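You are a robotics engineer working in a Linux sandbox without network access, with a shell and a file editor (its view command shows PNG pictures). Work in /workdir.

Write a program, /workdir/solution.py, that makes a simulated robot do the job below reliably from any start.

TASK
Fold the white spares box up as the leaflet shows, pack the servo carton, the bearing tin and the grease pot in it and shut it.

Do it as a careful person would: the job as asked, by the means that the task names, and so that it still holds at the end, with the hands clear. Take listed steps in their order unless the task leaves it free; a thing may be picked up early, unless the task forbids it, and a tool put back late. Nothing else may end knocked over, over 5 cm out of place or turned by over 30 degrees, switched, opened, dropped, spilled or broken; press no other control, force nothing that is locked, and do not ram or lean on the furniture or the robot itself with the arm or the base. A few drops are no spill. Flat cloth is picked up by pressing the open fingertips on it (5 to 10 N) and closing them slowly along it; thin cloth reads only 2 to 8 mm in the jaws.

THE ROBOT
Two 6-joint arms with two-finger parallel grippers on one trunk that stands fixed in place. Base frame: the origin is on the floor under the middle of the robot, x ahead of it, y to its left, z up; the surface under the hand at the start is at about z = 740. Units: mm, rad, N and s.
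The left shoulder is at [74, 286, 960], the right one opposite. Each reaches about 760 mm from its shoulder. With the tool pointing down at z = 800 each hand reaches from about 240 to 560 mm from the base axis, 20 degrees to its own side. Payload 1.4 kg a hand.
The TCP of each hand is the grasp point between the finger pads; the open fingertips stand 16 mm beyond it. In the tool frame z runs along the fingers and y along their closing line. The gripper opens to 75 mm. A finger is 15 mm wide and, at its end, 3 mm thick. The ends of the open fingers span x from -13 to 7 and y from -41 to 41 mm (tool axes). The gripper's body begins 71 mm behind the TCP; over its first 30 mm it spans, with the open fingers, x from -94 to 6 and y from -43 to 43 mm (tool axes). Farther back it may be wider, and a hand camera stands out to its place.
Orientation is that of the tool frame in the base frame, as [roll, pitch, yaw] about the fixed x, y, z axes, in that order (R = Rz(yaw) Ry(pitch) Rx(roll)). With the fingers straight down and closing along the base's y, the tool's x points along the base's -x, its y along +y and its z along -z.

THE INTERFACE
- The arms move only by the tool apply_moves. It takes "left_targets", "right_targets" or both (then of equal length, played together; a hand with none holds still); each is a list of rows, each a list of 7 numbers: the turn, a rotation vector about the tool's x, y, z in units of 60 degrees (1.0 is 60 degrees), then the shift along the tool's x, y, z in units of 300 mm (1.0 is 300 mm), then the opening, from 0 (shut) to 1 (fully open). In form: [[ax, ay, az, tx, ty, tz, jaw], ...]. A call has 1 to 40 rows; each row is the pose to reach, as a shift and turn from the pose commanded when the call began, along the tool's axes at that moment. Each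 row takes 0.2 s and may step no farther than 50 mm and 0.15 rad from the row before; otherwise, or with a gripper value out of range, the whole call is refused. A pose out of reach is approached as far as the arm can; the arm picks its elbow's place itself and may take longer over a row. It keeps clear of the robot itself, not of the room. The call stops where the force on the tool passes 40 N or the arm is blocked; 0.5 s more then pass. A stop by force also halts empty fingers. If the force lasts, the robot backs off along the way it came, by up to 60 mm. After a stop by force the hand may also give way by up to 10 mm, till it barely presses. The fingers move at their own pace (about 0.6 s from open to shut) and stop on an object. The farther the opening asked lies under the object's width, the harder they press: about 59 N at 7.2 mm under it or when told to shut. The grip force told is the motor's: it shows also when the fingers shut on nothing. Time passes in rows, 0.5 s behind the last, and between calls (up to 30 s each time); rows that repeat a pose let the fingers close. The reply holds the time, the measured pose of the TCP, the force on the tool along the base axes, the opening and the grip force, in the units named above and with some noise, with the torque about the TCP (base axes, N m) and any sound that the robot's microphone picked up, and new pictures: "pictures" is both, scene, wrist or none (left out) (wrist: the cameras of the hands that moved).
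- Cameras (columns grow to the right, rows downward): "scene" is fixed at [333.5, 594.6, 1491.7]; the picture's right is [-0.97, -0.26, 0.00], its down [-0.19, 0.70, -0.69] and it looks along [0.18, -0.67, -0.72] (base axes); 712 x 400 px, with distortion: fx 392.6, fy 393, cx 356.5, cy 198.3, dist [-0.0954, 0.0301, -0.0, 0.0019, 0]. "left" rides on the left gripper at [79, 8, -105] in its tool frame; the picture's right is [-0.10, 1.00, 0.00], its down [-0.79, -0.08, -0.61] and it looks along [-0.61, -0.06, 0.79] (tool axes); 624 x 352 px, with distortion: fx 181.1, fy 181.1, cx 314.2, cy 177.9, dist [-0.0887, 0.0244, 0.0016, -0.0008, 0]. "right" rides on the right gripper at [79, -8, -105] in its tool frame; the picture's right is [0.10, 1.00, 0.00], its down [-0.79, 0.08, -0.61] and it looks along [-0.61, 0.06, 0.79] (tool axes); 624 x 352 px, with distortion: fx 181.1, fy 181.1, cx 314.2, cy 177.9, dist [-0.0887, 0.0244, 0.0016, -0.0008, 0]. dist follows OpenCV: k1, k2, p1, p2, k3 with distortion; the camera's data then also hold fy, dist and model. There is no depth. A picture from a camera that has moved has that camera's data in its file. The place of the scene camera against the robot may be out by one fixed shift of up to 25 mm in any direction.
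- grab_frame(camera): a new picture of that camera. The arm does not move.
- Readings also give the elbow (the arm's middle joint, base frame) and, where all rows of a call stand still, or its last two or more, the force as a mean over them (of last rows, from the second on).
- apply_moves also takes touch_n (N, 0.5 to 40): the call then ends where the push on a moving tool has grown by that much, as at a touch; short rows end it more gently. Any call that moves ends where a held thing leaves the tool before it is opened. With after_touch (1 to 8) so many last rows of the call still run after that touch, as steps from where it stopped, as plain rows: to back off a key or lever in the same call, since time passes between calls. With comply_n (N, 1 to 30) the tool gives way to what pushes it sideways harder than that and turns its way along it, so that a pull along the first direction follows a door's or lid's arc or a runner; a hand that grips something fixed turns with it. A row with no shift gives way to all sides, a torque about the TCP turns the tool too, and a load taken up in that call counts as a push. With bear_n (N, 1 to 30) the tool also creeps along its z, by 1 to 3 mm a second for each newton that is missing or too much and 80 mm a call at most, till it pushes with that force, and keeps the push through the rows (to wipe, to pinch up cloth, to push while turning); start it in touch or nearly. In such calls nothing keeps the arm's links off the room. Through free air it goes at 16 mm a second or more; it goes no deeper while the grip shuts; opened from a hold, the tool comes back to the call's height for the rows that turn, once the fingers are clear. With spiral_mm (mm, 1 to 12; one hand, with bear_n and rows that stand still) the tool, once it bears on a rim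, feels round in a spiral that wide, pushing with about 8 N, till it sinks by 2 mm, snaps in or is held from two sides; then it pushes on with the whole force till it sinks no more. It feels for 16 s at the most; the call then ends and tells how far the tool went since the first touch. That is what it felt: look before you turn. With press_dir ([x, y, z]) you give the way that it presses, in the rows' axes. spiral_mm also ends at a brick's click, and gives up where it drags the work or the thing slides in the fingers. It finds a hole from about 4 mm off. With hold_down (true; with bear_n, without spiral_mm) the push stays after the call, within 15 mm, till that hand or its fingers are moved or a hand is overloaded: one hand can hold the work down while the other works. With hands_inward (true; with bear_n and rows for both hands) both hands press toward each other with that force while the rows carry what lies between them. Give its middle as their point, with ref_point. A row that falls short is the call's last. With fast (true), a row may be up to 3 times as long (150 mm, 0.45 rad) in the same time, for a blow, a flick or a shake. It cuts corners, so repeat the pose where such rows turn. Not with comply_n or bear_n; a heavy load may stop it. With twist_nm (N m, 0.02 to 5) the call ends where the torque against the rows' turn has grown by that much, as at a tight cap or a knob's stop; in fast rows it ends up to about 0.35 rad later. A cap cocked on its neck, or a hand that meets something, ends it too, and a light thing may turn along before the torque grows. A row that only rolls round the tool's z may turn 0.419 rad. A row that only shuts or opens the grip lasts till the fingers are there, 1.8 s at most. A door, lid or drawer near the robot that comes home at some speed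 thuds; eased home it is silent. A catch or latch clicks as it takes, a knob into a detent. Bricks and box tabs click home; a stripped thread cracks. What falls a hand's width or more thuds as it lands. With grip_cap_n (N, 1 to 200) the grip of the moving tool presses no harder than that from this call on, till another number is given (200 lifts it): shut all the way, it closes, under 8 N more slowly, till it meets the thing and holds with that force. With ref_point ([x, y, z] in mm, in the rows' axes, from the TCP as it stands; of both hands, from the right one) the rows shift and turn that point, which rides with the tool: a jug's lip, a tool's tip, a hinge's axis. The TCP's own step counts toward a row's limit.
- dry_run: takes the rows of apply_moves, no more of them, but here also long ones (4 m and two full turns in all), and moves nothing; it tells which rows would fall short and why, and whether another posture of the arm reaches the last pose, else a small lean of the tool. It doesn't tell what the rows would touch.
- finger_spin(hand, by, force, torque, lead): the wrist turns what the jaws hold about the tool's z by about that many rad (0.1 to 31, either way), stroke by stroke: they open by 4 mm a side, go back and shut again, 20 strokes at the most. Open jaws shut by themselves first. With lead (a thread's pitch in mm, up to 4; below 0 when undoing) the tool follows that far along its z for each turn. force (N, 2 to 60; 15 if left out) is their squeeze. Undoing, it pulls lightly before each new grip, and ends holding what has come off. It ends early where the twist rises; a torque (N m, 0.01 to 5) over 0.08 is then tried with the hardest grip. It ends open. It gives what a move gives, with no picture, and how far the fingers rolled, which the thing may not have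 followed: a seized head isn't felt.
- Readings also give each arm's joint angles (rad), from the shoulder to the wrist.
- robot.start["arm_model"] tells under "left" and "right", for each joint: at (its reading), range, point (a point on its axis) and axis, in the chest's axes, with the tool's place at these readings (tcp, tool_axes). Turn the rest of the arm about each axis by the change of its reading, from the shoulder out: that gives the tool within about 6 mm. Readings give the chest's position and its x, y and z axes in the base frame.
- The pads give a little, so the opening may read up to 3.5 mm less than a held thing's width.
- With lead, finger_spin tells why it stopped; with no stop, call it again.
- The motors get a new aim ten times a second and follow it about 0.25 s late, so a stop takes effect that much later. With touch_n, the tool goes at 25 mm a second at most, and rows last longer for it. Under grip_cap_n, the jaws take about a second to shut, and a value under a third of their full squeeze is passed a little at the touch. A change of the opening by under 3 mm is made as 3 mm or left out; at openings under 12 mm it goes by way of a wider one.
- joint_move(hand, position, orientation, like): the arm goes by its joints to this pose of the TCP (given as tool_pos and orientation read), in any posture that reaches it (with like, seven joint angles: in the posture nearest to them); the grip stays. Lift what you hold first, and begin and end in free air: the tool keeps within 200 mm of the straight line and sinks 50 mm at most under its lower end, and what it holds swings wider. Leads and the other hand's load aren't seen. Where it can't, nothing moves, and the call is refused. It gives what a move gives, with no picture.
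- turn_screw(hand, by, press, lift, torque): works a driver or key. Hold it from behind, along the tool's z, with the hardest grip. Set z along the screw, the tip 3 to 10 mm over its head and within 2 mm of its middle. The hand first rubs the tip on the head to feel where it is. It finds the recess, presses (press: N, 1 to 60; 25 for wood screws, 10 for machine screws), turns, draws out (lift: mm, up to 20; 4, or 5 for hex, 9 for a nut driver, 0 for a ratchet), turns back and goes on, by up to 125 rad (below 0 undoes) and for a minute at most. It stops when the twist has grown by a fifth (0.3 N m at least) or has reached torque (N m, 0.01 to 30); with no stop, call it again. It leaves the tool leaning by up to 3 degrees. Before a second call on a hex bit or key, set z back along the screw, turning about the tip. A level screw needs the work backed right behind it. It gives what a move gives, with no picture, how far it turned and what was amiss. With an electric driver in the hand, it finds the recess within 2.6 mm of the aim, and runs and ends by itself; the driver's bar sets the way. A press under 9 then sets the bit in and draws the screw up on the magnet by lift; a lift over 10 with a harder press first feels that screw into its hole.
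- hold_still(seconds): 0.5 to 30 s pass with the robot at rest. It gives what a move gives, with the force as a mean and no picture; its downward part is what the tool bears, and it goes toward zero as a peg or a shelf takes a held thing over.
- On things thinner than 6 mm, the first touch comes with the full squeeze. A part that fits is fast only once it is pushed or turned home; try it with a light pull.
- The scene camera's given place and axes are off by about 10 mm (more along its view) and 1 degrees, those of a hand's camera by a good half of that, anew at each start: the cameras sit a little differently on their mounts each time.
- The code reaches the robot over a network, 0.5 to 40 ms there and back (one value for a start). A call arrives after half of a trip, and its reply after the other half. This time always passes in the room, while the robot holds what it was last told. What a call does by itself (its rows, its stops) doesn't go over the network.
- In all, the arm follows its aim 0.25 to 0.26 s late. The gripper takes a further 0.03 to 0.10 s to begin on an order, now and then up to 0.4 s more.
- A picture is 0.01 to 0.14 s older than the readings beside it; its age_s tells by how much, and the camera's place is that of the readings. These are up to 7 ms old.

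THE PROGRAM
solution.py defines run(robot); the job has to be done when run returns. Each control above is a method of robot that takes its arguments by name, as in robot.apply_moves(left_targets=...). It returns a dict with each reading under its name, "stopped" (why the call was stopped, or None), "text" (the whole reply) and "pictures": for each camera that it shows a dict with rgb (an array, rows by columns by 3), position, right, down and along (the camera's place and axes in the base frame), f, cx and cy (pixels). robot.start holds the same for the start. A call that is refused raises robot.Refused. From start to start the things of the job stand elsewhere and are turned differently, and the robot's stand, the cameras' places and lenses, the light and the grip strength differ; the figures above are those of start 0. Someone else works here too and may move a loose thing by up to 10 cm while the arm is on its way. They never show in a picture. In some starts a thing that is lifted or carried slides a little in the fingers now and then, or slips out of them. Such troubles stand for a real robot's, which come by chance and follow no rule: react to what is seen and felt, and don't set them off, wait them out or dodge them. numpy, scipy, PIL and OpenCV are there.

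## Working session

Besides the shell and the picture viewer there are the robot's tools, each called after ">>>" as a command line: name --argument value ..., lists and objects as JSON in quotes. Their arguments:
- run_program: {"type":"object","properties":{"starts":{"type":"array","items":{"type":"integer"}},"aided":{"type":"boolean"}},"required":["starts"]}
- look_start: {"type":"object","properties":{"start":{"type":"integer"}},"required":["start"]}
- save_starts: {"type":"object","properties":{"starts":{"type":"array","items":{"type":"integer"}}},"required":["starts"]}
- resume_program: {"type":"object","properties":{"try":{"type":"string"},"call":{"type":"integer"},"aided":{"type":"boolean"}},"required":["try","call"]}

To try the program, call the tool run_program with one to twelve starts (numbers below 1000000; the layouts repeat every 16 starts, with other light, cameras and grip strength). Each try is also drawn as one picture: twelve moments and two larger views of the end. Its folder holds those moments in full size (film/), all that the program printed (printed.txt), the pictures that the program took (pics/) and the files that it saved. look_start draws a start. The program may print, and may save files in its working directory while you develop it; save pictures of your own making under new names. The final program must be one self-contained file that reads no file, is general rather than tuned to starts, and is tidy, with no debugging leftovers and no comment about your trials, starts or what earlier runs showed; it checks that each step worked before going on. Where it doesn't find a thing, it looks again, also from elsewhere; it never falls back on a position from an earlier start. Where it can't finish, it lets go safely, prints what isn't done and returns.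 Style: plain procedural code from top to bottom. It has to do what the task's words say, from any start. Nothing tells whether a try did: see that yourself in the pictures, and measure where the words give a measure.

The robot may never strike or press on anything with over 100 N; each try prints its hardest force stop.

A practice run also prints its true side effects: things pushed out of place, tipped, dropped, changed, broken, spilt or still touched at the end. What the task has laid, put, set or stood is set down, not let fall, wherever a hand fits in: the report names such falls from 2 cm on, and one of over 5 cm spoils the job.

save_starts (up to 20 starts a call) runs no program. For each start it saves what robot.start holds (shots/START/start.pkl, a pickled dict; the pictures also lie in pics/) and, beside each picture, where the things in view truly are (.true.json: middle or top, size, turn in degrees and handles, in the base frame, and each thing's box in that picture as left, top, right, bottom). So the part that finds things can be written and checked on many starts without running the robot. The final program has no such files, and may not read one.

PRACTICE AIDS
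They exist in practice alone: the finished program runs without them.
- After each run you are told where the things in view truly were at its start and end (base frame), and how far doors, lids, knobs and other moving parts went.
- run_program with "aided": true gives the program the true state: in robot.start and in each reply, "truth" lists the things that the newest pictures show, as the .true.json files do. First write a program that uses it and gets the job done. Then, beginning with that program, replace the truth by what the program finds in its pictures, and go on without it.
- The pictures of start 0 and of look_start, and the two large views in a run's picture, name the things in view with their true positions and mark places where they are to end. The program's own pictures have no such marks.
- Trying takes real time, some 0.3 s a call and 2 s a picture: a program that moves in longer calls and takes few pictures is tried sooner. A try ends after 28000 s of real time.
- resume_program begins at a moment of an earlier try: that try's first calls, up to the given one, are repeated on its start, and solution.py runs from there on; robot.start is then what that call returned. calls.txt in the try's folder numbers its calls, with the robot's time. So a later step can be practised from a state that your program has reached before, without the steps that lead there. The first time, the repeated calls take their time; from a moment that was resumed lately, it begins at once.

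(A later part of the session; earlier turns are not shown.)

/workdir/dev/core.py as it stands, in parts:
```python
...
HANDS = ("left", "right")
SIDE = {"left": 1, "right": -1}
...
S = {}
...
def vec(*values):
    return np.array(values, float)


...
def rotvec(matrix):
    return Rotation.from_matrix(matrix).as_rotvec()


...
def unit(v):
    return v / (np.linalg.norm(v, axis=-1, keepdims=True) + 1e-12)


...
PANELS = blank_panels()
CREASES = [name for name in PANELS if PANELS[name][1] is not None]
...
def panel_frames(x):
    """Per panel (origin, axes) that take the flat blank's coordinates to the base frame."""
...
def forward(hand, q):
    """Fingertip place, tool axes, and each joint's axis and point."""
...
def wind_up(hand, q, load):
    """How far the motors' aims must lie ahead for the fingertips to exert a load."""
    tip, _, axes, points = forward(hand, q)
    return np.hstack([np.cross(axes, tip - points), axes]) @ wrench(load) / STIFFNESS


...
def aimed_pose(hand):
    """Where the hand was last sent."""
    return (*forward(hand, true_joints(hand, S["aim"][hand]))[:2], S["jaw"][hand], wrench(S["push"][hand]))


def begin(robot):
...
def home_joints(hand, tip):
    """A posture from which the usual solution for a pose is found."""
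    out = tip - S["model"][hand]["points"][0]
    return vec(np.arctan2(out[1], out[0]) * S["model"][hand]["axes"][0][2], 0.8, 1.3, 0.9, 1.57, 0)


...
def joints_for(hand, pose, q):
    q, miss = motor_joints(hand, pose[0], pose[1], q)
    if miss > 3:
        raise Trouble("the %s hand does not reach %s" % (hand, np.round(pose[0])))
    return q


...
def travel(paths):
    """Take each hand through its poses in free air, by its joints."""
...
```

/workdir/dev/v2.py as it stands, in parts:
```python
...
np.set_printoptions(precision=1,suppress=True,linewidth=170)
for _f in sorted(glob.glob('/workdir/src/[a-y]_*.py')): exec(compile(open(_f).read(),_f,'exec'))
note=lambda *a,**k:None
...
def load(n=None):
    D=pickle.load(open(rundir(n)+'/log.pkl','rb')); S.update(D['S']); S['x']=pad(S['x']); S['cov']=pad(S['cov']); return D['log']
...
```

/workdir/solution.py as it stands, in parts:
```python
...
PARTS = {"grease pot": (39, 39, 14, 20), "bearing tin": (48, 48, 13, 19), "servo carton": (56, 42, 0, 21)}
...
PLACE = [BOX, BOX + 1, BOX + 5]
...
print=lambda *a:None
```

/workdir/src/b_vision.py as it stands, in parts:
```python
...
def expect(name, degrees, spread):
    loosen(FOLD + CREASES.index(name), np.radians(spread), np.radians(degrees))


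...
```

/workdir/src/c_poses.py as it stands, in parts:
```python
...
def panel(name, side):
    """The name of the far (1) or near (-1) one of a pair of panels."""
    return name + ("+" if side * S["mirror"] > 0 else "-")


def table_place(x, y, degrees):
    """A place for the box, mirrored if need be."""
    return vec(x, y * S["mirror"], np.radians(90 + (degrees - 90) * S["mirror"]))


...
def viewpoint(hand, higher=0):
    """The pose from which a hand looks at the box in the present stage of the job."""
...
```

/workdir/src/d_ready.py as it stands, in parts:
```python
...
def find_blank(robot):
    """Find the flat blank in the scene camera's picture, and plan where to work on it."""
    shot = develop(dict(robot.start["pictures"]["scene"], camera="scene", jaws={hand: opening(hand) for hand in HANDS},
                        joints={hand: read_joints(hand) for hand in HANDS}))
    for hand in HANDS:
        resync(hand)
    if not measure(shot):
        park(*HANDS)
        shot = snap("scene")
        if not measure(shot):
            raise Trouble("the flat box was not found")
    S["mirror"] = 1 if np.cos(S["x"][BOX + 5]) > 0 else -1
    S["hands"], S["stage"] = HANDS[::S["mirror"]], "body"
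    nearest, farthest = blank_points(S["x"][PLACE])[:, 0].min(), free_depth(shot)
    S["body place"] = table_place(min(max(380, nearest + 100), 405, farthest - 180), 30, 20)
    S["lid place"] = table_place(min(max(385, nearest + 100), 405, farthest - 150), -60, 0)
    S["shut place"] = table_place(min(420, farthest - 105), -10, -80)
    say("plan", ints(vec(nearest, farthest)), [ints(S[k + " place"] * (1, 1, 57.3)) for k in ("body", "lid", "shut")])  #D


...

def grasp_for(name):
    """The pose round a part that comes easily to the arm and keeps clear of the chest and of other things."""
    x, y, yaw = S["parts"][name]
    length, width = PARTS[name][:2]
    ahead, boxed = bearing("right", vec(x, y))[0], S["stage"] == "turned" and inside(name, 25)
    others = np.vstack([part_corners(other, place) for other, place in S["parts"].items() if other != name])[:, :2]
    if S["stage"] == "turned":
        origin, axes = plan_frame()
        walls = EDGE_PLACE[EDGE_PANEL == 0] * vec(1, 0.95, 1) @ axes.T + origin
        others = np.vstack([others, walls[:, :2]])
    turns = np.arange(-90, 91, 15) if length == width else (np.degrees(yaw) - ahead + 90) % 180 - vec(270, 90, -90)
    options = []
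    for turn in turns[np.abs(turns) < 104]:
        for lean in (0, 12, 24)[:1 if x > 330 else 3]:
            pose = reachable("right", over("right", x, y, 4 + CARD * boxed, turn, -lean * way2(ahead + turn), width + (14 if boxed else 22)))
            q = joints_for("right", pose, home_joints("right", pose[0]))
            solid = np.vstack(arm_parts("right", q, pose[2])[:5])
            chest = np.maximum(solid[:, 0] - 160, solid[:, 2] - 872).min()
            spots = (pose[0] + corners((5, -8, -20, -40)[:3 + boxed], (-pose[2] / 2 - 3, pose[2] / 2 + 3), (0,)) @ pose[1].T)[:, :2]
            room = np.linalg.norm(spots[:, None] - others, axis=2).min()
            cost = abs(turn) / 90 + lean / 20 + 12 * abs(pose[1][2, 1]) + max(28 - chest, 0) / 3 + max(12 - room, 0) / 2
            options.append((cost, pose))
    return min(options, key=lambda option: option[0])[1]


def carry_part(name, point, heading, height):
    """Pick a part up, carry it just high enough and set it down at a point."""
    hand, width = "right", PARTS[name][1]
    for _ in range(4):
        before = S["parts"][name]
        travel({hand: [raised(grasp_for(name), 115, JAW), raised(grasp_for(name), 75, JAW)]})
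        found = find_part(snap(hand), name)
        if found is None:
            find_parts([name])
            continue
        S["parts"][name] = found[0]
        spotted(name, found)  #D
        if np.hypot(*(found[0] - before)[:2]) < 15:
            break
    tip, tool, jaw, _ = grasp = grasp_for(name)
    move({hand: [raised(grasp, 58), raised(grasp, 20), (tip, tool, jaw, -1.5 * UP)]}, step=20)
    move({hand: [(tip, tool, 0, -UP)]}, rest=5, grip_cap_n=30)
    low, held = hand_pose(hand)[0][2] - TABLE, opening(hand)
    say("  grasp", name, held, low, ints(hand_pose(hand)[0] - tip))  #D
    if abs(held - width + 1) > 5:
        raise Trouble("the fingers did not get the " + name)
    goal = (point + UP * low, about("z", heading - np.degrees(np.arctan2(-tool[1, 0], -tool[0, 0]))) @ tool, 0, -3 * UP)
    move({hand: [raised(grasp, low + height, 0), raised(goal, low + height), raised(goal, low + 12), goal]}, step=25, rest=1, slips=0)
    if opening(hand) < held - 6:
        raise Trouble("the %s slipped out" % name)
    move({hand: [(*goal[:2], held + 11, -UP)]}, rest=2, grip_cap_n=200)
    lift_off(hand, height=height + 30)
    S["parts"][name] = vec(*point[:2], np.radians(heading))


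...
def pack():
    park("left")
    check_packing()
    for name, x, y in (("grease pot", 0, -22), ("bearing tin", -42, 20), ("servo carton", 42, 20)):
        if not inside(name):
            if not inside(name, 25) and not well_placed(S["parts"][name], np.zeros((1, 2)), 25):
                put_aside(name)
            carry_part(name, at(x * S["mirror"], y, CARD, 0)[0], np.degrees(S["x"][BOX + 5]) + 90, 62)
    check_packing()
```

```bash
cd /workdir; cat src/f_lid.py src/z_dbg.py; cat dev/dry.py
```

```text
# ------------------------------------------------------------------- the lid

def lid_frame(back, lid):
    """Origin on the lid's crease; axes across the lid, along it and out of its inner face."""
    return vec(0, *(vec(74.1, 1.5) + 51 * way2(back))), about("x", back + lid)


def lid_slope():
    return fold("back") + fold("lid")


def raise_lid(end):
    """Tip the box to get a finger under its lid, and swing the lid and the back wall up."""
    hand, other = S["hands"]
    origin, axes = plan_frame()
    foot, first = vec(0, -75.6, 0), lid_slope()

    def grip(tilt, down=0.0):
        turn = about("x", tilt)
        return at(0, -70.6, 21, 0, (0, 0), 5, (0, 0, -down), frame=(origin + axes @ (foot - turn @ foot), axes @ turn))

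    def pose(y, z, forward=0.0, up=0.0):
        return at(0, y, z, 0, (0, -45), 0, (0, -forward, up))

    def pushing(degrees, force):
        (c, s), back = way2(degrees), min(degrees, 92)
        y, z = vec(74.1, 1.5) + 51 * way2(back) + 112 * way2(degrees) + 3 * vec(s, -c)
        return pose(y, z - 0.6 * max(45 - degrees, 0), force * s, force * c)

    pinch_front(0)
    travel({hand: [pose(335, 90)]})
    if first < 8:
        move({other: [grip(10)], hand: [pose(325, 10)]}, step=10)
    move({hand: [pose(325, 8), pose(250, 8)]}, step=15)
    tsay("  tilted")  #D
    move({other: [grip(0, 5)], hand: [pose(243, 18, 0, 0.6)]}, step=10)
    expect("back", 48, 20)
    expect("lid", 0.6 * max(end - 104, 0), 10)
    move({hand: [pushing(a, 1.7) for a in (25, 45, 60, 75)]}, step=20)
    steer(hand, [pushing(a, 2 if a < 95 else 2.7) for a in np.arange(end, 84, -12)[::-1]], 5, 2)
    move({hand: [pushing(a, 0) for a in (100, 85, 70, 55)] + [pose(235, 120), pose(270, 165), pose(265, 225)]}, step=20)
    tsay("  let go")  #D
    S["stage"] = "open"
    let_go(other)


def flatten_lid():
    """Lay the lid on the table again, to work on its flap."""
    hand, other = S["hands"]

    def pose(degrees, force=0.0):
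        c, s = way2(degrees)
        return at(0, 74 + 120 * c, 3 + 120 * s, 0, (0, -10), 0, (0, force * s, -force * c))

    first = max(fold("back") + 15, 30)
    pinch_front(0, 5)
    expect("back", 4, 12)
    travel({hand: [raised(pose(first), 215)]})
    move({hand: [pose(first)]})
    move({hand: [pose(a, force) for a, force in ((45, 0.5), (30, 1), (15, 2), (0, 4)) if a < first]}, step=12, rest=15)
    move({hand: [pose(15, 1), pose(30), pose(45), pose(62)]}, step=12)
    S["stage"] = "lid"
    let_go(other)


def fold_flap():
    hand, other = S["hands"]
    if fold("flap") < 15:
        expect("flap", 19, 15)
        nip(hand, (0, 262.6), (0, 1), 43.4, 0, (0, 0))
    else:
        hold(other, 0, 175, 0, (5, 28))
        bend_over(hand, other, "flap", (0, 262.6), (0, 1), 43.4, 0, (0, -10), 275, 170, 4)
    expect("back", fold("back"), 3)


def turn_box():
    park(S["hands"][0])
    slide_box(S["shut place"], 50)
    S["stage"] = "turned"
    expect("back", fold("back"), 7)
    expect("lid", fold("lid"), 5)


def on_wing(side, back, lid, wing, jaw, away=0.0, force=(0, 0, 0)):
    """Fingers astride a wing, from the flap's end."""
    origin, axes = lid_frame(back, lid)
    out, along, (c, s) = vec(side * way2(wing)[0], 0, way2(wing)[1]), vec(0, 1, 0), way2(-1.5)
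    up, across = c * along - s * out, c * out + s * along
    tip = vec(87.2 * side, 106, 0) + 34 * out + away * up
    return placed(origin + axes @ tip, axes @ np.array([across, np.cross(-up, across), -up]).T, jaw, force)


def wings_in():
    return lid_slope() > 126 and min(fold("wing-"), fold("wing+")) > 75


def tuck_wings():
    """Take a wing in each hand, turn them in together, and carry the lid down till they are between the side walls."""
    hand, other = S["hands"]
    wing = {side: fold(panel("wing", side)) for side in (-1, 1)}
    sides, rest = {hand: -1, other: 1}, vec(fold("back"), fold("lid"))
    taken = rest + max(108 - rest.sum(), 0) * vec(0.8, 0.2)

    def hook(share, gap, up=0.0, pull=0.0):
        (origin, axes), (c, s) = lid_frame(*rest + share * (taken - rest)), way2(wing[-1])
        x, y, z = origin + axes @ vec(-87.2 - 35 * c, 120, 35 * s)
        return at(x - gap * s, y + gap * c, z - 14 + up, wing[-1], (0, 0), 60, (0, -pull, 0), 1)

    def both(folds, turned, jaw=0.0, away=0.0, force=(0, 0, 0)):
        return {h: [on_wing(side, *folds, wing[side] + f * (90 - wing[side]), jaw, away, force) for f in turned]
                for h, side in sides.items()}

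    def grasp(hand):
        move({hand: [on_wing(sides[hand], *taken, wing[sides[hand]], 0, 0, (0, -1.5 * (sides[hand] < 0), 0))]}, step=8, rest=4, grip_cap_n=40)
        tsay("  pinched j%.1f %s" % (opening(hand), ints((hand_pose(hand)[0] - aimed_pose(hand)[0]) @ plan_frame()[1])))  #D
        if not 0.8 < opening(hand) < 8:
            raise Trouble("the fingers did not get a wing")

    pinch_front(50, 5)
    for name, spread in (("back", 20), ("lid", 20), ("wing-", 35), ("wing+", 35)):
        expect(name, fold(name), spread)
    travel({hand: [hook(0, 14, 50)]})
    move({hand: [hook(0, 14), hook(0.35, 2, 0, 0.7), hook(0.7, 2, 0, 1.5)]}, step=12, rest=1)
    tsay("  hooked")  #D
    tip, tool, _, force = on_wing(-1, *taken, wing[-1], 0, 0, (0, -1.5, 0))
    move({hand: [(tip + 7 * unit(force), tool, 18, force)]}, step=8)
    grasp(hand)
    move({hand: [on_wing(-1, *taken, wing[-1], 0, 0, (0, -0.5, -2))]})
    let_go(other)
    travel({other: [at(130, -70, 150, 0, (0, 0), 40), on_wing(1, *taken, wing[1], 55, 50)]})
    move({other: [on_wing(1, *taken, wing[1], 55)]}, step=15)
    grasp(other)
    move(both(taken, (0, 1 / 3, 2 / 3, 1), force=(0, -0.3, -1)), step=10, rest=1)
    tsay("  twisted")  #D
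    for folds in ((90, max(taken[1], 26)), (92, max(taken[1], 36)), (93, max(taken[1], 43)), (92, 50), (91, 54)):
        move(both(folds, (1,), force=(0, -0.7, -1.5)), step=8, rest=1)
        tsay("  %d,%d %s" % (*folds, " ".join("%s j%.1f" % (ints((hand_pose(h)[0] - aimed_pose(h)[0]) @ plan_frame()[1]), opening(h)) for h in S["hands"])))  #D
    move(both((91, 54), (1,), 14), rest=2, grip_cap_n=200)
    move({h: [on_wing(side, 91, 54, 90, 14, 22), raised(on_wing(side, 84, 45, 90, 14, 45), 185)] for h, side in sides.items()}, step=12)
    for name, degrees in (("back", 90), ("lid", 52), ("wing-", 88), ("wing+", 88)):
        expect(name, degrees, 0)


def push_lid():
    """Cradle the corner of lid and flap between the fingers and push it down into the box."""
    hand, other = S["hands"]

    def cradle(total, down=0.0, out=0.0, width=26):
        elevation = np.interp(total, (145, 165, 180), (104, 112, 100))
        corner = vec(74.1, 52.5) + 137.5 * way2(total) + 2 * way2(total - 45)
        q, p = width * way2(total - elevation)
        y, z = corner + (q * way2(total + 90) - p * way2(total)) / 2 + out * way2(elevation)
        return at(0, y, z, 0, (0, elevation - 90), width, (0, 0.8 * (152 < total < 168), -down))

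    park(other)
    total = lid_slope()
    expect("lid", 87, 15)
    expect("back", 90, 2)
    if total < 170:
        travel({hand: [cradle(total, out=45, width=40)]})
        move({hand: [cradle(total, out=8, width=36), cradle(total, 2)]}, step=10, rest=1)
        for slope, down in ((150, 4), (157, 4), (165, 5), (172, 6), (178, 7)):
            if slope > total:
                move({hand: [cradle(slope, down)]}, step=8, rest=1)
                tsay("  %d %s" % (slope, ints((hand_pose(hand)[0] - aimed_pose(hand)[0]) @ plan_frame()[1])))  #D
        lift_off(hand, height=95)
    travel({hand: [at(0, -42, 95, 0, (0, 8))]})
    move({hand: [at(0, -42, 62, 0, (0, 8)), at(0, -42, 52, 0, (0, 8), 0, (0, 0, -10))]}, step=10, rest=10)
    tsay("  pressed %s" % ints(fingers(hand)))  #D
    lift_off(hand, height=120)


def shut_box():
    if not wings_in():
        return tuck_wings() if lies_at(S["shut place"], 22, 10) else turn_box()
    push_lid()


# -------------------------------------------------------------------- the job

def get_ready(robot):
    begin(robot)
    S["tag"] = "find"  #D
    find_blank(robot)
    meet_blank()
    survey([(30, 20, 80, 40, 0)])
    gauge()  #D
    S["tag"] = "clear"  #D
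    clear_table()
    S["tag"] = "drag"  #D
    meet_blank()
    settle_blank()
    gauge()  #D
    observe()
    checkpoint("ready")  #D


def fold_body():
    for side in (1, -1):
        persist("fold up side wall %d" % side, lambda: fold(panel("side", side)) > 70, fold_side, side, tries=7)
    for end in (1, -1):
        persist("fold in the ears %d" % end, lambda: min(ear_angles(end)) >= 62, fold_ears, end)
    persist("raise the front", lambda: fold("front") > 38, raise_front, tries=7)
    persist("roll the front over", rolled, roll_front)
    persist("lock the tabs", lambda: S["clicks"] > 1 or S["presses"] > 2, press_tabs)
    persist("press the back ears in", lambda: min(ear_angles(1)) > 88, press_ears)


def fold_lid():
    S["stage"] = "lid"
    persist("slide the box over", lambda: lies_at(S["lid place"], 20, 6), slide_box, S["lid place"], 0)
    persist("raise the back wall", lambda: fold("back") > 32, raise_lid, 100)
    persist("lay the lid down", lambda: fold("back") < 12, flatten_lid)
    persist("fold the flap", lambda: fold("flap") > 88, fold_flap, tries=7)
    persist("raise the lid", lambda: fold("back") > 32, raise_lid, 120)


def pack_and_shut():
    persist("turn the box", lambda: lies_at(S["shut place"], 14, 6), turn_box)
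    persist("pack the parts", lambda: all(map(inside, PARTS)), pack)
    persist("shut the lid", lambda: wings_in() and lid_slope() > 174, shut_box, tries=8)
    park(*HANDS)


# ---- development only
import pickle, copy, time
np.set_printoptions(suppress=True)
LOG=[]; OUT=[]; SEEN={}; CK={}; TRUE={}; THINGS={}
FIX=True
def ints(v): return ','.join('%d'%round(float(a)) for a in v)
def note(kind,reply,shot=None,x=None):
    e={'kind':kind,'tag':S.get('tag'),'x':(S['x'] if x is None else x).copy(),'aim':dict(S['aim']),'stage':S.get('stage')}
    if reply is not None:
        e['reply']={k:v for k,v in reply.items() if k not in('pictures','text')}
        for t in reply.get('truth',[]):
            THINGS[t['name']]=t
            if 'now' in t and t['name'][17:] in NAMES: TRUE[NAMES[t['name'][17:]]]=t['now']
        for k,v in reply.items():
            if (k in('heard','stopped') or 'out of reach' in k) and v: say('!!',k[:12],str(v)[:90])
    if kind=='snap': e['shot']={k:v for k,v in shot.items() if k not in('smooth','level','robot')}; e['cov']=S['cov'].copy()
    LOG.append(e)
def say(*a):
    OUT.append(' '.join(str(np.round(v,1)) if isinstance(v,(np.ndarray,float)) else str(v) for v in a))
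def dump():
    pickle.dump({'ck':CK,'log':LOG,'S':{k:v for k,v in S.items() if k not in('robot','reply')}},open('log.pkl','wb'))
    open('out.txt','w').write('\n'.join(OUT)+'\n')
NAMES={'left side':'side-','right side':'side+','left front ear':'front ear-','right front ear':'front ear+','left back ear':'back ear-','right back ear':'back ear+','front wall':'front','wall top':'top','inner wall':'inner','back wall':'back','lid':'lid','lid flap':'flap','left lid wing':'wing-','right lid wing':'wing+'}
def short(k): return k.replace(' ear','E').replace('front','F').replace('back','B').replace('side','S').replace('wing','W').replace('inner','I').replace('top','T')
def tsay(label):
    b=THINGS.get('white spares box'); now={k:round(v) for k,v in TRUE.items()}
    if b: now['box']='%d,%d,%d,%d'%(b['centre'][0],b['centre'][1],b['yaw'],b['tilt'])
    ch={k:v for k,v in now.items() if (v!=SEEN.get(k) if k=='box' else abs(v-SEEN.get(k,0))>1)}; SEEN.update(ch)
    say(label,'|',' '.join('%s=%s'%(short(k),v) for k,v in sorted(ch.items())))
def tplace(t):
    p=vec(*t['centre'][:2],np.radians(t['yaw']))
    if 'gauge' not in S: return p
    a,b=S['gauge']; d=wrap(b[2]-a[2]); return vec(*(b[:2]+rot(UP*d)[:2,:2]@(p-a)[:2]),p[2]+d)
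def gauge():
    if 'white spares box' in THINGS:
        S.pop('gauge',None); S['gauge']=(tplace(THINGS['white spares box']),S['x'][PLACE].copy()); say('gauge',ints(way_to(S['gauge'][1],S['gauge'][0])*(1,1,57.3)),'at',ints(S['gauge'][1]*(1,1,57.3)))
def spotted(name,found):
    if name in THINGS:
        d=found[0]-tplace(THINGS[name]); say('  seen',name,ints(found[0][:2]),'err',ints(d[:2]),'%d'%((np.degrees(d[2])+90)%180-90) if 'cart' in name else '','e%.1f'%found[1])
def judge(found):
    x=found[0]; note('fit',None,x=x); o='OBS t%d %d/%d'%(S['reply'].get('clock',0),found[2],found[3])
    if 'white spares box' in THINGS:
        e=way_to(x[PLACE],tplace(THINGS['white spares box'])); bad={k:np.degrees(x[FOLD+CREASES.index(k)])-v for k,v in TRUE.items()}
        o+=' err '+ints(e*(1,1,57.3))+' '+' '.join('%s%+d'%(short(k),v) for k,v in bad.items() if abs(v)>3.5)
        wrong=[k for k,v in bad.items() if abs(v)>(22 if k in('top','inner') else 12)]
        if wrong or np.hypot(*e[:2])>12:
            o+=' VIS!'
            if FIX:
                for k,v in TRUE.items(): x[FOLD+CREASES.index(k)]=np.radians(v)
                if np.hypot(*e[:2])>12: x[PLACE]-=e
                found=(x,found[1],1000,1000)
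    tsay(o); return found
def mishap(t):
    import traceback; tsay('TROUBLE %s %s'%(str(t)[:110],[(f.name,f.lineno) for f in traceback.extract_tb(t.__traceback__)][1:3]))
    if 'truth' in S['robot'].start:
        for h in HANDS: snap(h)
class Counted:
    def __init__(s,r,n): s.r=r; s.n=n; s.Refused=r.Refused; s.start=r.start
    def __getattr__(s,k):
        f=getattr(s.r,k)
        def g(**kw):
            s.n+=1
            return f(**kw)
        return g
def checkpoint(name):
    if 'RESUME' in globals() and S['robot'].n==N0[0]: return
    CK[name]=(S['robot'].n,copy.deepcopy({k:({a:b for a,b in v.items() if a!='pictures'} if k=='reply' else v) for k,v in S.items() if k!='robot'}),dict(TRUE),dict(THINGS))
    say('CK',name,S['robot'].n); dump()
    if name==globals().get('STOP'): raise KeyboardInterrupt
N0=[0]
def job(robot):
    get_ready(robot); fold_body(); fold_lid(); pack_and_shut()
def run(robot):
    t0=time.time()
    try:
        if 'RESUME' in globals():
            import base64
            n,st,tr,th=pickle.loads(base64.b64decode(RESUME)); S.update(st); TRUE.update(tr); THINGS.update(th); S['robot']=Counted(robot,n); N0[0]=n
            exec(ENTRY,globals())
        else: job(Counted(robot,0))
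        tsay('DONE')
    except KeyboardInterrupt: pass
    except Exception as e:
        import traceback; say('EXC',repr(e)[:150],[(f.name,f.lineno) for f in traceback.extract_tb(e.__traceback__)][1:])
        try: S['tag']='exc'; [snap(c) for c in HANDS+('scene',)]; tsay('at exc')
        except Exception: pass
    say('END wall %d cpu %d clock %d'%(time.time()-t0,time.process_time(),S['reply'].get('clock',0)),' '.join('%s=%d'%(short(k),v) for k,v in sorted(TRUE.items()))); dump()
# offline clearance check: dry.py 'code' [x y yaw mirror]
import sys,pickle,collections
import numpy as np
np.set_printoptions(precision=1,suppress=True,linewidth=170)
src=''.join(open('/workdir/dev/%s.py'%n).read() for n in ('core','job','lid','nip','shut','wing','carry'))
exec(src); NCORE=open('/workdir/dev/core.py').read().count('\n')
st=pickle.load(open('/workdir/shots/8/start.pkl','rb'))
class R: start=st
begin(R)
nop=lambda *a,**k:None
cheat_box=cheat=note=say=tsay=checkpoint=settle=resync=nop
look=lambda *a:100
class DD(dict):
    def __missing__(s,k): return 67.0 if 'opening' in k or 'grip' in k else np.zeros(3)
S['reply']=DD(); S['robot'].hold_still=nop
def tangles(): return {}
def read_joints(h,r=None): return S['aim'][h]
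def hand_pose(h): return aimed_pose(h)[:2]
NM=['tip','finger','fback','body','cyl','cam','stick','j5','wrist','fore']; RAD=np.array([4,12,14,18,31,17,7,49,53,40.])
def spheres(h,q,jaw):
    tip,Rm,ax,P=forward(h,q); out=[]
    T=lambda *v:tip+Rm@vec(*v)
    for s in(-1,1):
        out+=[(0,T(0,s*(jaw/2+1),-4)),(1,T(-10,s*(jaw/2+2),-35)),(2,T(-8,s*(jaw/2+8),-70)),(2,T(-45,s*(jaw/2+8),-68)),(2,T(-80,s*(jaw/2+8),-80))]
        out+=[(3,T(x,s*25,-105)) for x in(-12,-44,-76)]
    out+=[(4,T(-44,0,-z)) for z in(125,155,185)]
    out+=[(5,T(86,8*SIDE[h],-131))]+[(6,T(-44+130*f,8*SIDE[h]*f,-165+34*f)) for f in(.4,.6,.8)]
    out+=[(7,P[4]),(8,P[3]),(8,(P[3]+P[4])/2)]
    e=P[2]; u=unit(P[3]-e); n=np.cross(u,ax[2])
    out+=[(9,P[3]+(e-P[3])*f+n*60*f*.8) for f in(.15,.3,.45,.6)]
    return np.array([k for k,_ in out]),np.array([p for _,p in out])
def plate(frames,name,p):
    o,A=frames[name]; l=(p-o)@A; ol=PANELS[name][3].astype(np.float32)
    d=np.array([max(0,-cv2.pointPolygonTest(ol,(float(a),float(b)),True)) for a,b in l[:,:2]])
    return np.hypot(d,l[:,2])-1.5
REP=collections.OrderedDict(); ROWS=collections.Counter()
def rec(k,v,w):
    d=REP.setdefault(S.get('tag'),{})
    if k not in d or v<d[k][0]:
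        f=sys._getframe(2); ch=[]
        while f and f.f_code.co_name!='<module>':
            if f.f_code.co_name not in('play','move','travel','go'): ch.append('%s:%d'%(f.f_code.co_name,f.f_lineno-NCORE))
            f=f.f_back
        d[k]=(v,w+('@'+'<'.join(ch[:2]) if k!='far' and v<15 else ''))
def play(tracks,**o):
    fr=panel_frames(S['x']); n=max(map(len,tracks.values())); ROWS[S.get('tag')]+=n+2.5
    for i in range(n):
        for h,t in tracks.items(): S['aim'][h],S['jaw'][h],S['push'][h]=t[i]
        sp={h:spheres(h,S['aim'][h],S['jaw'][h]) for h in HANDS}
        (k,p),(k2,p2)=sp['left'],sp['right']; d=np.linalg.norm(p[:,None]-p2,axis=2)-RAD[k][:,None]-RAD[k2]
        a,b=np.unravel_index(d.argmin(),d.shape); rec('arms',d.min(),NM[k[a]]+'/'+NM[k2[b]])
        def led(h):
            q=S['aim'][h]; return q+wind_up(h,q,S['push'][h])*1.07
        (k,p),(k2,p2)=[spheres(h,led(h),S['jaw'][h]) for h in HANDS]; d=np.linalg.norm(p[:,None]-p2,axis=2)-RAD[k][:,None]-RAD[k2]
        a,b=np.unravel_index(d.argmin(),d.shape); rec('arms',d.min(),'C:'+NM[k[a]]+'/'+NM[k2[b]])
        for h,kk,pp in (('left',k,p),('right',k2,p2)):
            q=led(h); lo,hi=S['model'][h]['range'].T; m=np.minimum(q-lo,hi-q)+.05; rec('joint',100*m.min(),'C:%s%d'%(h[0],m.argmin()+1))
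            d=np.hypot(np.maximum(pp[:,0]-160,0),np.maximum(pp[:,2]-875,0))-RAD[kk]; d[kk==9]=999; rec('beam',d.min(),'C:'+h[0]+NM[kk[d.argmin()]])
        for h in tracks:
            k,p=sp[h]; q=S['aim'][h]; lo,hi=S['model'][h]['range'].T; m=np.minimum(q-lo,hi-q); rec('joint',100*m.min(),'%s%d'%(h[0],m.argmin()+1))
            d=np.hypot(np.maximum(p[:,0]-160,0),np.maximum(p[:,2]-875,0))-RAD[k]; d[k==9]=999; rec('beam',d.min(),h[0]+NM[k[d.argmin()]])
            d=p[:,0]+RAD[k]-.3*(p[:,2]-740); rec('far',-d.max(),h[0]+NM[k[d.argmax()]])
            d=(p[:,2]-740-RAD[k]); d[k==0]=99; rec('table',d.min(),h[0]+NM[k[d.argmin()]])
            for name in PANELS:
                if abs(fr[name][1][2,2])<.999 or fr[name][0][2]>745:
                    d=plate(fr,name,p)-RAD[k]
                    if d.min()<6: rec(h[0]+':'+name,d.min(),NM[k[d.argmin()]])
def report():
    for t,d in REP.items(): print('%-11s %3.0fs'%(t,ROWS[t]*.2),' '.join('%s=%d(%s)'%(k,v,w) for k,(v,w) in d.items() if v<{'arms':40,'joint':25,'beam':40,'table':8}.get(k,99)))
if __name__=='__main__':
    x,y,yaw,m=[float(v) for v in sys.argv[2:6]] if len(sys.argv)>2 else (380,30,20,1)
    S['mirror']=m=int(m); S['lid hand'],S['front hand']=HANDS[::m]
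    S['x'][[BOX,BOX+1,BOX+5]]=x,y*m,np.radians(yaw if m>0 else 180-yaw)
    for h in HANDS: p=parked(h); S['aim'][h]=joints_for(h,p,home_joints(h,p[0]))
    snap=nop
    def setf(**k):
        for n,v in k.items():
            for c in CREASES:
                if c.rstrip('+-')==n.replace('_',' '): expect(c,v,1)
    try: exec(sys.argv[1])
    except Trouble as e:
        import traceback; print('TROUBLE',e,[(f.name,f.lineno-src.count('\n',0,src.index("# ------------------------------------------------------------ the job's"))+2) for f in traceback.extract_tb(e.__traceback__)][2:])
    report()
```

```bash
cd /workdir; cat > dev/dry2.py <<'EOF'
# offline clearance check on src: dry2.py mirror x0 'code'
import sys,pickle,collections,glob
import numpy as np
np.set_printoptions(precision=1,suppress=True,linewidth=170)
for f in sorted(glob.glob('/workdir/src/[a-y]_*.py')): exec(compile(open(f).read(),f.split('/')[-1],'exec'))
st=pickle.load(open('/workdir/shots/8/start.pkl','rb'))
class R: start=st; Refused=KeyError
begin(R)
nop=lambda *a,**k:None
note=say=tsay=checkpoint=resync=spotted=mishap=gauge=nop
ints=lambda v:''
class DD(dict):
    def __missing__(s,k): return np.zeros(3)
S['reply']=DD(); S['robot'].hold_still=nop
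def opening(h):
    f=sys._getframe(1).f_code.co_name
    if f=='carry_part': return PARTS[sys._getframe(1).f_locals['name']][1]
    return {'nip':sys._getframe(1).f_locals.get('length',0)+18,'pinch_front':9,'grasp':3}.get(f,S['jaw'][h])
def read_joints(h,r=None): return S['aim'][h]
def hand_pose(h): return aimed_pose(h)[:2]
def snap(c): return None
def find_part(s,n): return (S['parts'][n],1)
def measure(s): return True
def observe(): travel({h:[viewpoint(h)] for h in HANDS})
NM=['tip','finger','fback','body','cyl','cam','stick','j5','wrist','fore']; RAD=np.array([4,12,14,18,31,17,7,49,53,40.])
def spheres(h,q,jaw):
    tip,Rm,ax,P=forward(h,q); out=[]
    T=lambda *v:tip+Rm@vec(*v)
    for s in(-1,1):
        out+=[(0,T(0,s*(jaw/2+1),-4)),(1,T(-10,s*(jaw/2+2),-35)),(2,T(-8,s*(jaw/2+8),-70)),(2,T(-45,s*(jaw/2+8),-68)),(2,T(-80,s*(jaw/2+8),-80))]
        out+=[(3,T(x,s*25,-105)) for x in(-12,-44,-76)]
    out+=[(4,T(-44,0,-z)) for z in(125,155,185)]
    out+=[(5,T(86,8*SIDE[h],-131))]+[(6,T(-44+130*f,8*SIDE[h]*f,-165+34*f)) for f in(.4,.6,.8)]
    out+=[(7,P[4]),(8,P[3]),(8,(P[3]+P[4])/2)]
    e=P[2]; u=unit(P[3]-e); n=np.cross(u,ax[2])
    out+=[(9,P[3]+(e-P[3])*f+n*60*f*.8) for f in(.15,.3,.45,.6)]
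    return np.array([k for k,_ in out]),np.array([p for _,p in out])
def plate(frames,name,p):
    o,A=frames[name]; l=(p-o)@A; ol=PANELS[name][3].astype(np.float32)
    d=np.array([max(0,-cv2.pointPolygonTest(ol,(float(a),float(b)),True)) for a,b in l[:,:2]])
    return np.hypot(d,l[:,2])-1.5
REP=collections.OrderedDict(); ROWS=collections.Counter(); XS=[None]
def rec(k,v,w):
    d=REP.setdefault(S.get('tag'),{})
    if k not in d or v<d[k][0]:
        f=sys._getframe(2); ch=[]
        while f and f.f_code.co_name!='<module>':
            if f.f_code.co_name not in('play','move','travel','go','step'): ch.append('%s:%d'%(f.f_code.co_name,f.f_lineno))
            f=f.f_back
        d[k]=(v,w+('@'+'<'.join(ch[:2]) if k!='far' and v<15 else ''))
_reach=reachable
def reachable(h,p):
    r=_reach(h,p); a=np.degrees(np.linalg.norm(rotvec(r[1]@p[1].T)))
    if a>1 and sys._getframe(1).f_code.co_name!='grasp_for': rec('lean',-a,h[0])
    return r
PAN=True
def play(tracks,**o):
    fr=panel_frames(XS[0] if XS[0] is not None else S['x']); n=max(map(len,tracks.values())); ROWS[S.get('tag')]+=n+2.5
    free=sys._getframe(1).f_code.co_name=='travel'
    for i in range(n):
        for h,t in tracks.items():
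            def led(q,f): return forward(h,q+wind_up(h,q,f)*1.07)[:2]
            a,b=led(S['aim'][h],S['push'][h]),led(t[i][0],t[i][2])
            rec('row',50-np.linalg.norm(b[0]-b[1][:,2]*16-a[0]+a[1][:,2]*16),h[0]+'mm'); rec('row',(.15-np.linalg.norm(rotvec(a[1].T@b[1])))*333,h[0]+'rad')
            S['aim'][h],S['jaw'][h],S['push'][h]=t[i]
        sp={h:spheres(h,S['aim'][h],S['jaw'][h]) for h in HANDS}
        (k,p),(k2,p2)=sp['left'],sp['right']; d=np.linalg.norm(p[:,None]-p2,axis=2)-RAD[k][:,None]-RAD[k2]
        a,b=np.unravel_index(d.argmin(),d.shape); rec('arms',d.min(),NM[k[a]]+'/'+NM[k2[b]])
        def led(h):
            q=S['aim'][h]; return q+wind_up(h,q,S['push'][h])*1.07
        (k,p),(k2,p2)=[spheres(h,led(h),S['jaw'][h]) for h in HANDS]; d=np.linalg.norm(p[:,None]-p2,axis=2)-RAD[k][:,None]-RAD[k2]
        a,b=np.unravel_index(d.argmin(),d.shape); rec('arms',d.min(),'C:'+NM[k[a]]+'/'+NM[k2[b]])
        for h,kk,pp in (('left',k,p),('right',k2,p2)):
            q=led(h); lo,hi=S['model'][h]['range'].T; m=np.minimum(q-lo,hi-q)+.05; rec('joint',100*m.min(),'C:%s%d'%(h[0],m.argmin()+1))
            d=np.hypot(np.maximum(pp[:,0]-160,0),np.maximum(pp[:,2]-875,0))-RAD[kk]; d[kk==9]=999; rec('beam',d.min(),'C:'+h[0]+NM[kk[d.argmin()]])
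        for h in tracks:
            k,p=sp[h]; q=S['aim'][h]; lo,hi=S['model'][h]['range'].T; m=np.minimum(q-lo,hi-q); rec('joint',100*m.min(),'%s%d'%(h[0],m.argmin()+1))
            d=np.hypot(np.maximum(p[:,0]-160,0),np.maximum(p[:,2]-875,0))-RAD[k]; d[k==9]=999; rec('beam',d.min(),h[0]+NM[k[d.argmin()]])
            d=p[:,0]+RAD[k]-.35*(p[:,2]-740); rec('far',-d.max(),h[0]+NM[k[d.argmax()]])
            d=(p[:,2]-740-RAD[k]); d[k==0]=99; rec('table',d.min(),h[0]+NM[k[d.argmin()]])
            for name in PANELS:
                if (free or PAN) and (abs(fr[name][1][2,2])<.999 or fr[name][0][2]>745):
                    d=plate(fr,name,p)-RAD[k]
                    if d.min()<(12 if free else 0) and (free or k[d.argmin()]>1): rec(h[0]+('~' if free else ':')+name,d.min(),NM[k[d.argmin()]])
def report():
    for t,d in REP.items(): print('%-11s %3.0fs'%(t,ROWS[t]*.2),' '.join('%s=%d(%s)'%(k,v,w) for k,(v,w) in d.items() if v<{'arms':25,'joint':8,'beam':25,'table':5,'row':2,'far':-500}.get(k,99)))
def setf(**k):
    for n,v in k.items():
        for c in CREASES:
            if c.rstrip('+-')==n.replace('_',' '): expect(c,v,1)
def step(tag,f,*a,after={},**k):
    if ONLY and not any(tag.startswith(o) for o in ONLY):
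        if tag=='raise2' or tag=='raise1': S['stage']='open'
        if tag=='flatten': S['stage']='lid'
        if tag=='turn': S['stage']='turned'; S['x'][PLACE]=S['shut place']
        if tag=='slide': S['x'][PLACE]=S['lid place']
        for n,v in after.items(): (setf(**{n:v}) if n not in CREASES else expect(n,v,1))
        for h in HANDS: p=_reach(h,viewpoint(h)); S['aim'][h]=joints_for(h,p,home_joints(h,p[0]))
        return
    S['tag']=tag; XS[0]=S['x'].copy()
    try: f(*a)
    except Trouble as e:
        import traceback; print(tag,'TROUBLE',e,[(f.name,f.lineno) for f in traceback.extract_tb(e.__traceback__)][1:])
    for n,v in after.items(): (setf(**{n:v}) if n not in CREASES else expect(n,v,1))
    XS[0]=None; S['tag']=tag+'/obs'
    try: observe()
    except Trouble as e: print(tag,'obs TROUBLE',e)
def chain():
    for side in(1,-1):
        n=panel('side',side); step('nip%d'%side,fold_side,side,after={n:19}); step('side%d'%side,fold_side,side,after={n:84})
    step('ears1',fold_ears,1,after={'back_ear':72}); step('ears-1',fold_ears,-1,after={'front_ear':72})
    step('fnip',raise_front,after={'top':15,'inner':5}); step('front',raise_front,after={'front':51,'top':34,'inner':18,'front_ear':85,'side':88})
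    step('roll',roll_front,after={'side':89,'front_ear':90}); step('pears',press_ears,after={'back_ear':93})
    S['stage']='lid'
    step('slide',slide_box,S['lid place'],0); step('raise1',raise_lid,100,after={'back':48,'lid':0}); step('flatten',flatten_lid)
    step('flapnip',fold_flap); step('flap',fold_flap,after={'flap':98}); step('raise2',raise_lid,120,after={'back':50,'lid':10})
    step('turn',turn_box); step('pack',pack); step('tuck',tuck_wings); step('push',push_lid)
if __name__=='__main__':
    S['mirror']=m=int(sys.argv[1]); far=float(sys.argv[2]); near=float(sys.argv[3]); ONLY=sys.argv[4:]
    S['hands'],S['stage']=HANDS[::m],'body'
    S["body place"] = table_place(min(max(380, near + 100), 405, far - 180), 30, 20)
    S["lid place"] = table_place(min(max(385, near + 100), 405, far - 150), -60, 0)
    S["shut place"] = table_place(min(420, far - 105), -10, -80)
    S['x'][PLACE]=S['body place']
    S['parts']={'grease pot':vec(400,-340,0),'bearing tin':vec(480,-370,0),'servo carton':vec(520,-290,.4)}
    for h in HANDS: p=viewpoint(h); S['aim'][h]=joints_for(h,p,home_joints(h,p[0]))
    chain(); report()
EOF
cd dev; time python dry2.py 1 635 265
```

```text
Traceback (most recent call last):
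  File "/workdir/dev/dry2.py", line 127, in <module>
    chain(); report()
    ~~~~~^^
  File "/workdir/dev/dry2.py", line 113, in chain
    step('roll',roll_front,after={'side':89,'front_ear':90}); step('pears',press_ears,after={'back_ear':93})
    ~~~~^^^^^^^^^^^^^^^^^^^^^^^^^^^^^^^^^^^^^^^^^^^^^^^^^^^^
  File "/workdir/dev/dry2.py", line 101, in step
    try: f(*a)
         ~^^^^
  File "e_fold.py", line 214, in roll_front
TypeError: only length-1 arrays can be converted to Python scalars

real	0m9.720s
user	0m9.299s
sys	0m0.192s
```

```bash
cd /workdir/dev; python - <<'EOF'
s=open('dry2.py').read()
s=s.replace("exec(compile(open(f).read(),f.split('/')[-1],'exec'))","exec(compile(''.join(l if not l.rstrip().endswith('#D') else l[:len(l)-len(l.lstrip())]+'pass\\n' for l in open(f)),f.split('/')[-1],'exec'))")
open('dry2.py','w').write(s)
EOF
time python dry2.py 1 635 265
```

```text
nip1         15s arms=15(j5/fback) far=-535(lfback)
nip1/obs      4s 
side1        29s far=-570(lj5) lean=-3(l@bend_over:60<fold_side:94)
side1/obs     3s 
nip-1        15s beam=13(C:rfback@nip:17<fold_side:91)
nip-1/obs     3s 
side-1       29s arms=19(wrist/j5) beam=0(C:rbody@bend_over:61<fold_side:94) far=-506(lj5) l:side+=-3(fback@hold:100<fold_side:93)
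side-1/obs    3s 
ears1        36s 
ears1/obs     1s 
ears-1       37s far=-524(rtip) l:back ear+=-5(fback@hold:100<fold_ears:139) lean=-1(r@fold_ear:112<fold_ears:142)
ears-1/obs    1s 
fnip         13s far=-503(rfback) r:front ear+=0(fback@nip:28<raise_front:163)
fnip/obs      2s 
front        20s far=-544(rj5)
front/obs     1s 
roll         34s r:inner=-15(fback@steer:108<roll_front:211) r:tab+=-7(fback@steer:108<roll_front:211)
roll/obs      1s 
pears        38s arms=0(C:fback/j5@press_ears:257<chain:113)
pears/obs     1s 
slide         9s 
slide/obs     1s 
raise1       24s 
raise1/obs    2s 
flatten      19s l:flap=-30(cyl@flatten_lid:63<chain:115) l:lid=-18(cyl@flatten_lid:62<chain:115) l:wing+=-7(body@flatten_lid:62<chain:115)
flatten/obs   1s 
flapnip      13s 
flapnip/obs   2s 
flap         25s arms=21(fback/body)
flap/obs      2s 
raise2       26s 
raise2/obs    2s 
turn         11s joint=3(r6@lift_off:75<let_go:80)
turn/obs      3s 
pack         44s far=-593(rfback) lean=-3(r@carry_part:185<pack:256) r:flap=-13(j5@carry_part:188<pack:256) r~flap=-1(fback@carry_part:168<pack:256)
pack/obs      2s 
tuck         42s arms=24(C:j5/j5) joint=3(r6@lift_off:75<let_go:80) beam=21(C:lcam) far=-532(ltip) lean=-13(l@tuck_wings:125<chain:117)
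tuck/obs      2s 
push         20s l:lid=-6(fback@push_lid:171<chain:117) l:flap=-15(fback@push_lid:171<chain:117) l~lid=0(finger@push_lid:170<chain:117) l~flap=-7(finger@push_lid:170<chain:117)
push/obs      3s 
real	0m17.688s
user	0m17.786s
sys	0m0.071s
```

```bash
cd /workdir/dev; (python dry2.py -1 505 150 > /tmp/a1 &  python dry2.py 1 725 305 > /tmp/a2; wait; python dry2.py 1 525 150 > /tmp/a3 &  python dry2.py -1 575 220 > /tmp/a4; wait); for f in 1 2 3 4; do echo "--- $f"; grep -v 's $' /tmp/a$f; done
```

```text
--- 1
nip1         15s arms=13(fback/j5@nip:26<fold_side:91)
side1        29s beam=-7(C:lcam@hold:100<fold_side:93) far=-514(rj5)
nip-1        15s beam=-18(C:lbody@nip:19<fold_side:91)
nip-1/obs     3s beam=18(C:ltip)
side-1       29s arms=20(j5/wrist) beam=-31(C:lcyl@bend_over:61<fold_side:94) r:side-=-3(fback@hold:100<fold_side:93)
ears1        36s beam=-14(C:rbody@fold_ear:114<fold_ears:142)
ears-1       37s beam=-9(C:rcam@hold:100<fold_ears:139) r:back ear-=-5(fback@hold:100<fold_ears:139)
fnip         13s l:front ear-=0(fback@nip:28<raise_front:163)
front        20s beam=-1(C:rcam@hold:100<raise_front:170)
roll         34s beam=-1(C:rcam@hold:100<roll_front:201) l:inner=-15(fback@steer:108<roll_front:211) l:tab-=-7(fback@steer:108<roll_front:211)
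pears        38s arms=-1(C:j5/fback@press_ears:257<chain:113) beam=15(C:rcam)
flatten      19s r:flap=-30(cyl@flatten_lid:63<chain:115) r:lid=-18(cyl@flatten_lid:62<chain:115) r:wing-=-7(body@flatten_lid:62<chain:115)
flap         25s arms=21(body/fback)
turn         11s joint=0(l6@slide_box:269<turn_box:81)
pack         44s joint=6(r4@carry_part:185<pack:256) far=-593(rfback) r~flap=-12(fback@carry_part:168<pack:256) lean=-3(r@carry_part:185<pack:256) r:flap=-13(body@carry_part:185<pack:256) r~lid=8(fback@carry_part:168<pack:256) r~wing+=10(fback@carry_part:168<pack:256) r:wing+=-9(fback@carry_part:185<pack:256)
tuck         42s arms=22(j5/j5) joint=0(l6@pinch_front:238<tuck_wings:122) beam=1(C:rcam@tuck_wings:142<chain:117) far=-513(rtip) lean=-9(r@tuck_wings:125<chain:117)
push         20s r:lid=-6(fback@push_lid:171<chain:117) r:flap=-15(fback@push_lid:171<chain:117) r~lid=0(finger@push_lid:170<chain:117) r~flap=-7(finger@push_lid:170<chain:117)
--- 2
ears-1 TROUBLE the right hand does not reach [460.  17. 775.] [('fold_ears', 142), ('fold_ear', 130), ('move', 368), ('joints_for', 284)]
nip1         15s arms=16(j5/fback) far=-560(lfback)
nip1/obs      4s joint=7(r4@observe:24<chain:110) far=-522(ltip)
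side1        29s joint=4(l4@bend_over:80<fold_side:94) far=-575(lj5) lean=-7(l@bend_over:60<fold_side:94)
side1/obs     3s joint=7(r4@observe:24<chain:110) far=-507(rfback)
nip-1        15s joint=5(r4@lift_off:75<nip:29) far=-500(rfback)
nip-1/obs     3s joint=5(r4@observe:24<chain:110) far=-507(rfback)
side-1       29s arms=17(wrist/j5) joint=7(r4@bend_over:82<fold_side:94) far=-532(lj5) l:side+=-3(fback@hold:100<fold_side:93)
side-1/obs    3s joint=7(r4@observe:24<chain:110) far=-507(rfback)
ears1        36s far=-507(rj5)
ears1/obs     1s joint=7(r4@observe:24<chain:111) far=-507(rfback)
ears-1       32s joint=6(r4@fold_ear:123<fold_ears:142) far=-548(rtip) l:back ear+=-5(fback@hold:100<fold_ears:139) lean=-5(r@fold_ear:112<fold_ears:142)
ears-1/obs    2s row=-37(lmm@observe:24<chain:111) joint=6(r4@observe:24<chain:111) far=-521(rfback) r~front ear+=4(tip@observe:24<chain:111)
fnip         13s far=-528(rfback) r:front ear+=0(fback@nip:28<raise_front:163)
fnip/obs      2s joint=7(r4@observe:24<chain:112) far=-507(rfback)
front        20s far=-569(rj5)
front/obs     1s joint=7(r4@observe:24<chain:112) far=-507(rfback)
roll         34s far=-503(rj5) r:inner=-15(fback@steer:108<roll_front:211) r:tab+=-7(fback@steer:108<roll_front:211)
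roll/obs      1s joint=7(r4@observe:24<chain:113) far=-507(rfback)
pears        38s arms=0(C:fback/j5@press_ears:257<chain:113)
pears/obs     1s joint=7(r4@observe:24<chain:113) far=-507(rfback)
flatten      19s lean=-1(l@flatten_lid:60<chain:115) l:flap=-30(cyl@flatten_lid:63<chain:115) l:lid=-18(cyl@flatten_lid:62<chain:115) l:wing+=-7(body@flatten_lid:62<chain:115)
flap         25s arms=21(fback/body)
turn         11s joint=3(r6@lift_off:75<let_go:80) far=-513(rj5)
pack         44s far=-593(rfback) lean=-3(r@carry_part:185<pack:256) r:flap=-13(j5@carry_part:188<pack:256) r~flap=-1(fback@carry_part:168<pack:256)
tuck         42s arms=24(C:j5/j5) joint=3(r6@lift_off:75<let_go:80) beam=21(C:lcam) far=-532(ltip) lean=-13(l@tuck_wings:125<chain:117)
push         20s l:lid=-6(fback@push_lid:171<chain:117) l:flap=-15(fback@push_lid:171<chain:117) l~lid=0(finger@push_lid:170<chain:117) l~flap=-7(finger@push_lid:170<chain:117)
--- 3
nip1         15s arms=14(j5/fback@nip:26<fold_side:91) far=-500(lfback)
side1        29s beam=11(C:rcam@hold:100<fold_side:93) far=-534(lj5)
nip-1        15s beam=-14(C:rfback@nip:17<fold_side:91)
side-1       29s arms=20(wrist/j5) beam=-18(C:rbody@bend_over:61<fold_side:94) l:side+=-3(fback@hold:100<fold_side:93)
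ears1        36s beam=-3(C:lbody@fold_ear:114<fold_ears:142)
ears-1       37s beam=10(C:lcam@hold:100<fold_ears:139) l:back ear+=-5(fback@hold:100<fold_ears:139)
fnip         13s r:front ear+=0(fback@nip:28<raise_front:163)
front        20s beam=17(C:lcam) far=-509(rj5)
roll         34s beam=17(C:lcam) r:inner=-15(fback@steer:108<roll_front:211) r:tab+=-7(fback@steer:108<roll_front:211)
pears        38s arms=-1(C:fback/j5@press_ears:257<chain:113)
flatten      19s l:flap=-30(cyl@flatten_lid:63<chain:115) l:lid=-18(cyl@flatten_lid:62<chain:115) l:wing+=-7(body@flatten_lid:62<chain:115)
flap         25s arms=21(fback/body)
turn         11s joint=3(r6@lift_off:75<let_go:80)
pack         44s far=-593(rfback) lean=-3(r@carry_part:185<pack:256) r:flap=-13(j5@carry_part:188<pack:256) r~flap=-1(fback@carry_part:168<pack:256)
tuck         42s arms=24(C:j5/j5) joint=3(r6@lift_off:75<let_go:80) beam=21(C:lcam) far=-532(ltip) lean=-13(l@tuck_wings:125<chain:117)
push         20s l:lid=-6(fback@push_lid:171<chain:117) l:flap=-15(fback@push_lid:171<chain:117) l~lid=0(finger@push_lid:170<chain:117) l~flap=-7(finger@push_lid:170<chain:117)
--- 4
nip1         15s arms=15(fback/j5) far=-535(rfback)
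side1        29s far=-570(rj5) lean=-3(r@bend_over:60<fold_side:94)
nip-1        15s beam=13(C:lfback@nip:17<fold_side:91)
side-1       29s arms=19(j5/wrist) beam=0(C:lbody@bend_over:61<fold_side:94) far=-506(rj5) r:side-=-3(fback@hold:100<fold_side:93)
ears-1       37s far=-524(ltip) r:back ear-=-5(fback@hold:100<fold_ears:139) lean=-1(l@fold_ear:112<fold_ears:142)
fnip         13s far=-503(lfback) l:front ear-=0(fback@nip:28<raise_front:163)
front        20s far=-544(lj5)
roll         34s l:inner=-15(fback@steer:108<roll_front:211) l:tab-=-7(fback@steer:108<roll_front:211)
pears        38s arms=0(C:j5/fback@press_ears:257<chain:113)
flatten      19s r:flap=-30(cyl@flatten_lid:63<chain:115) r:lid=-18(cyl@flatten_lid:62<chain:115) r:wing-=-7(body@flatten_lid:62<chain:115)
flap         25s arms=21(body/fback)
turn         11s joint=3(l6@lift_off:75<let_go:80)
pack         44s joint=4(r4@check_packing:240<pack:251) far=-593(rfback) r~flap=-14(fback@carry_part:168<pack:256) lean=-5(r@carry_part:185<pack:256) r:flap=-9(body@carry_part:185<pack:256) r:wing+=-4(fback@carry_part:185<pack:256)
tuck         42s arms=24(C:j5/j5) joint=3(l6@lift_off:75<let_go:80) beam=21(C:rcam) far=-532(rtip) lean=-13(r@tuck_wings:125<chain:117)
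push         20s r:lid=-6(fback@push_lid:171<chain:117) r:flap=-15(fback@push_lid:171<chain:117) r~lid=0(finger@push_lid:170<chain:117) r~flap=-7(finger@push_lid:170<chain:117)
```

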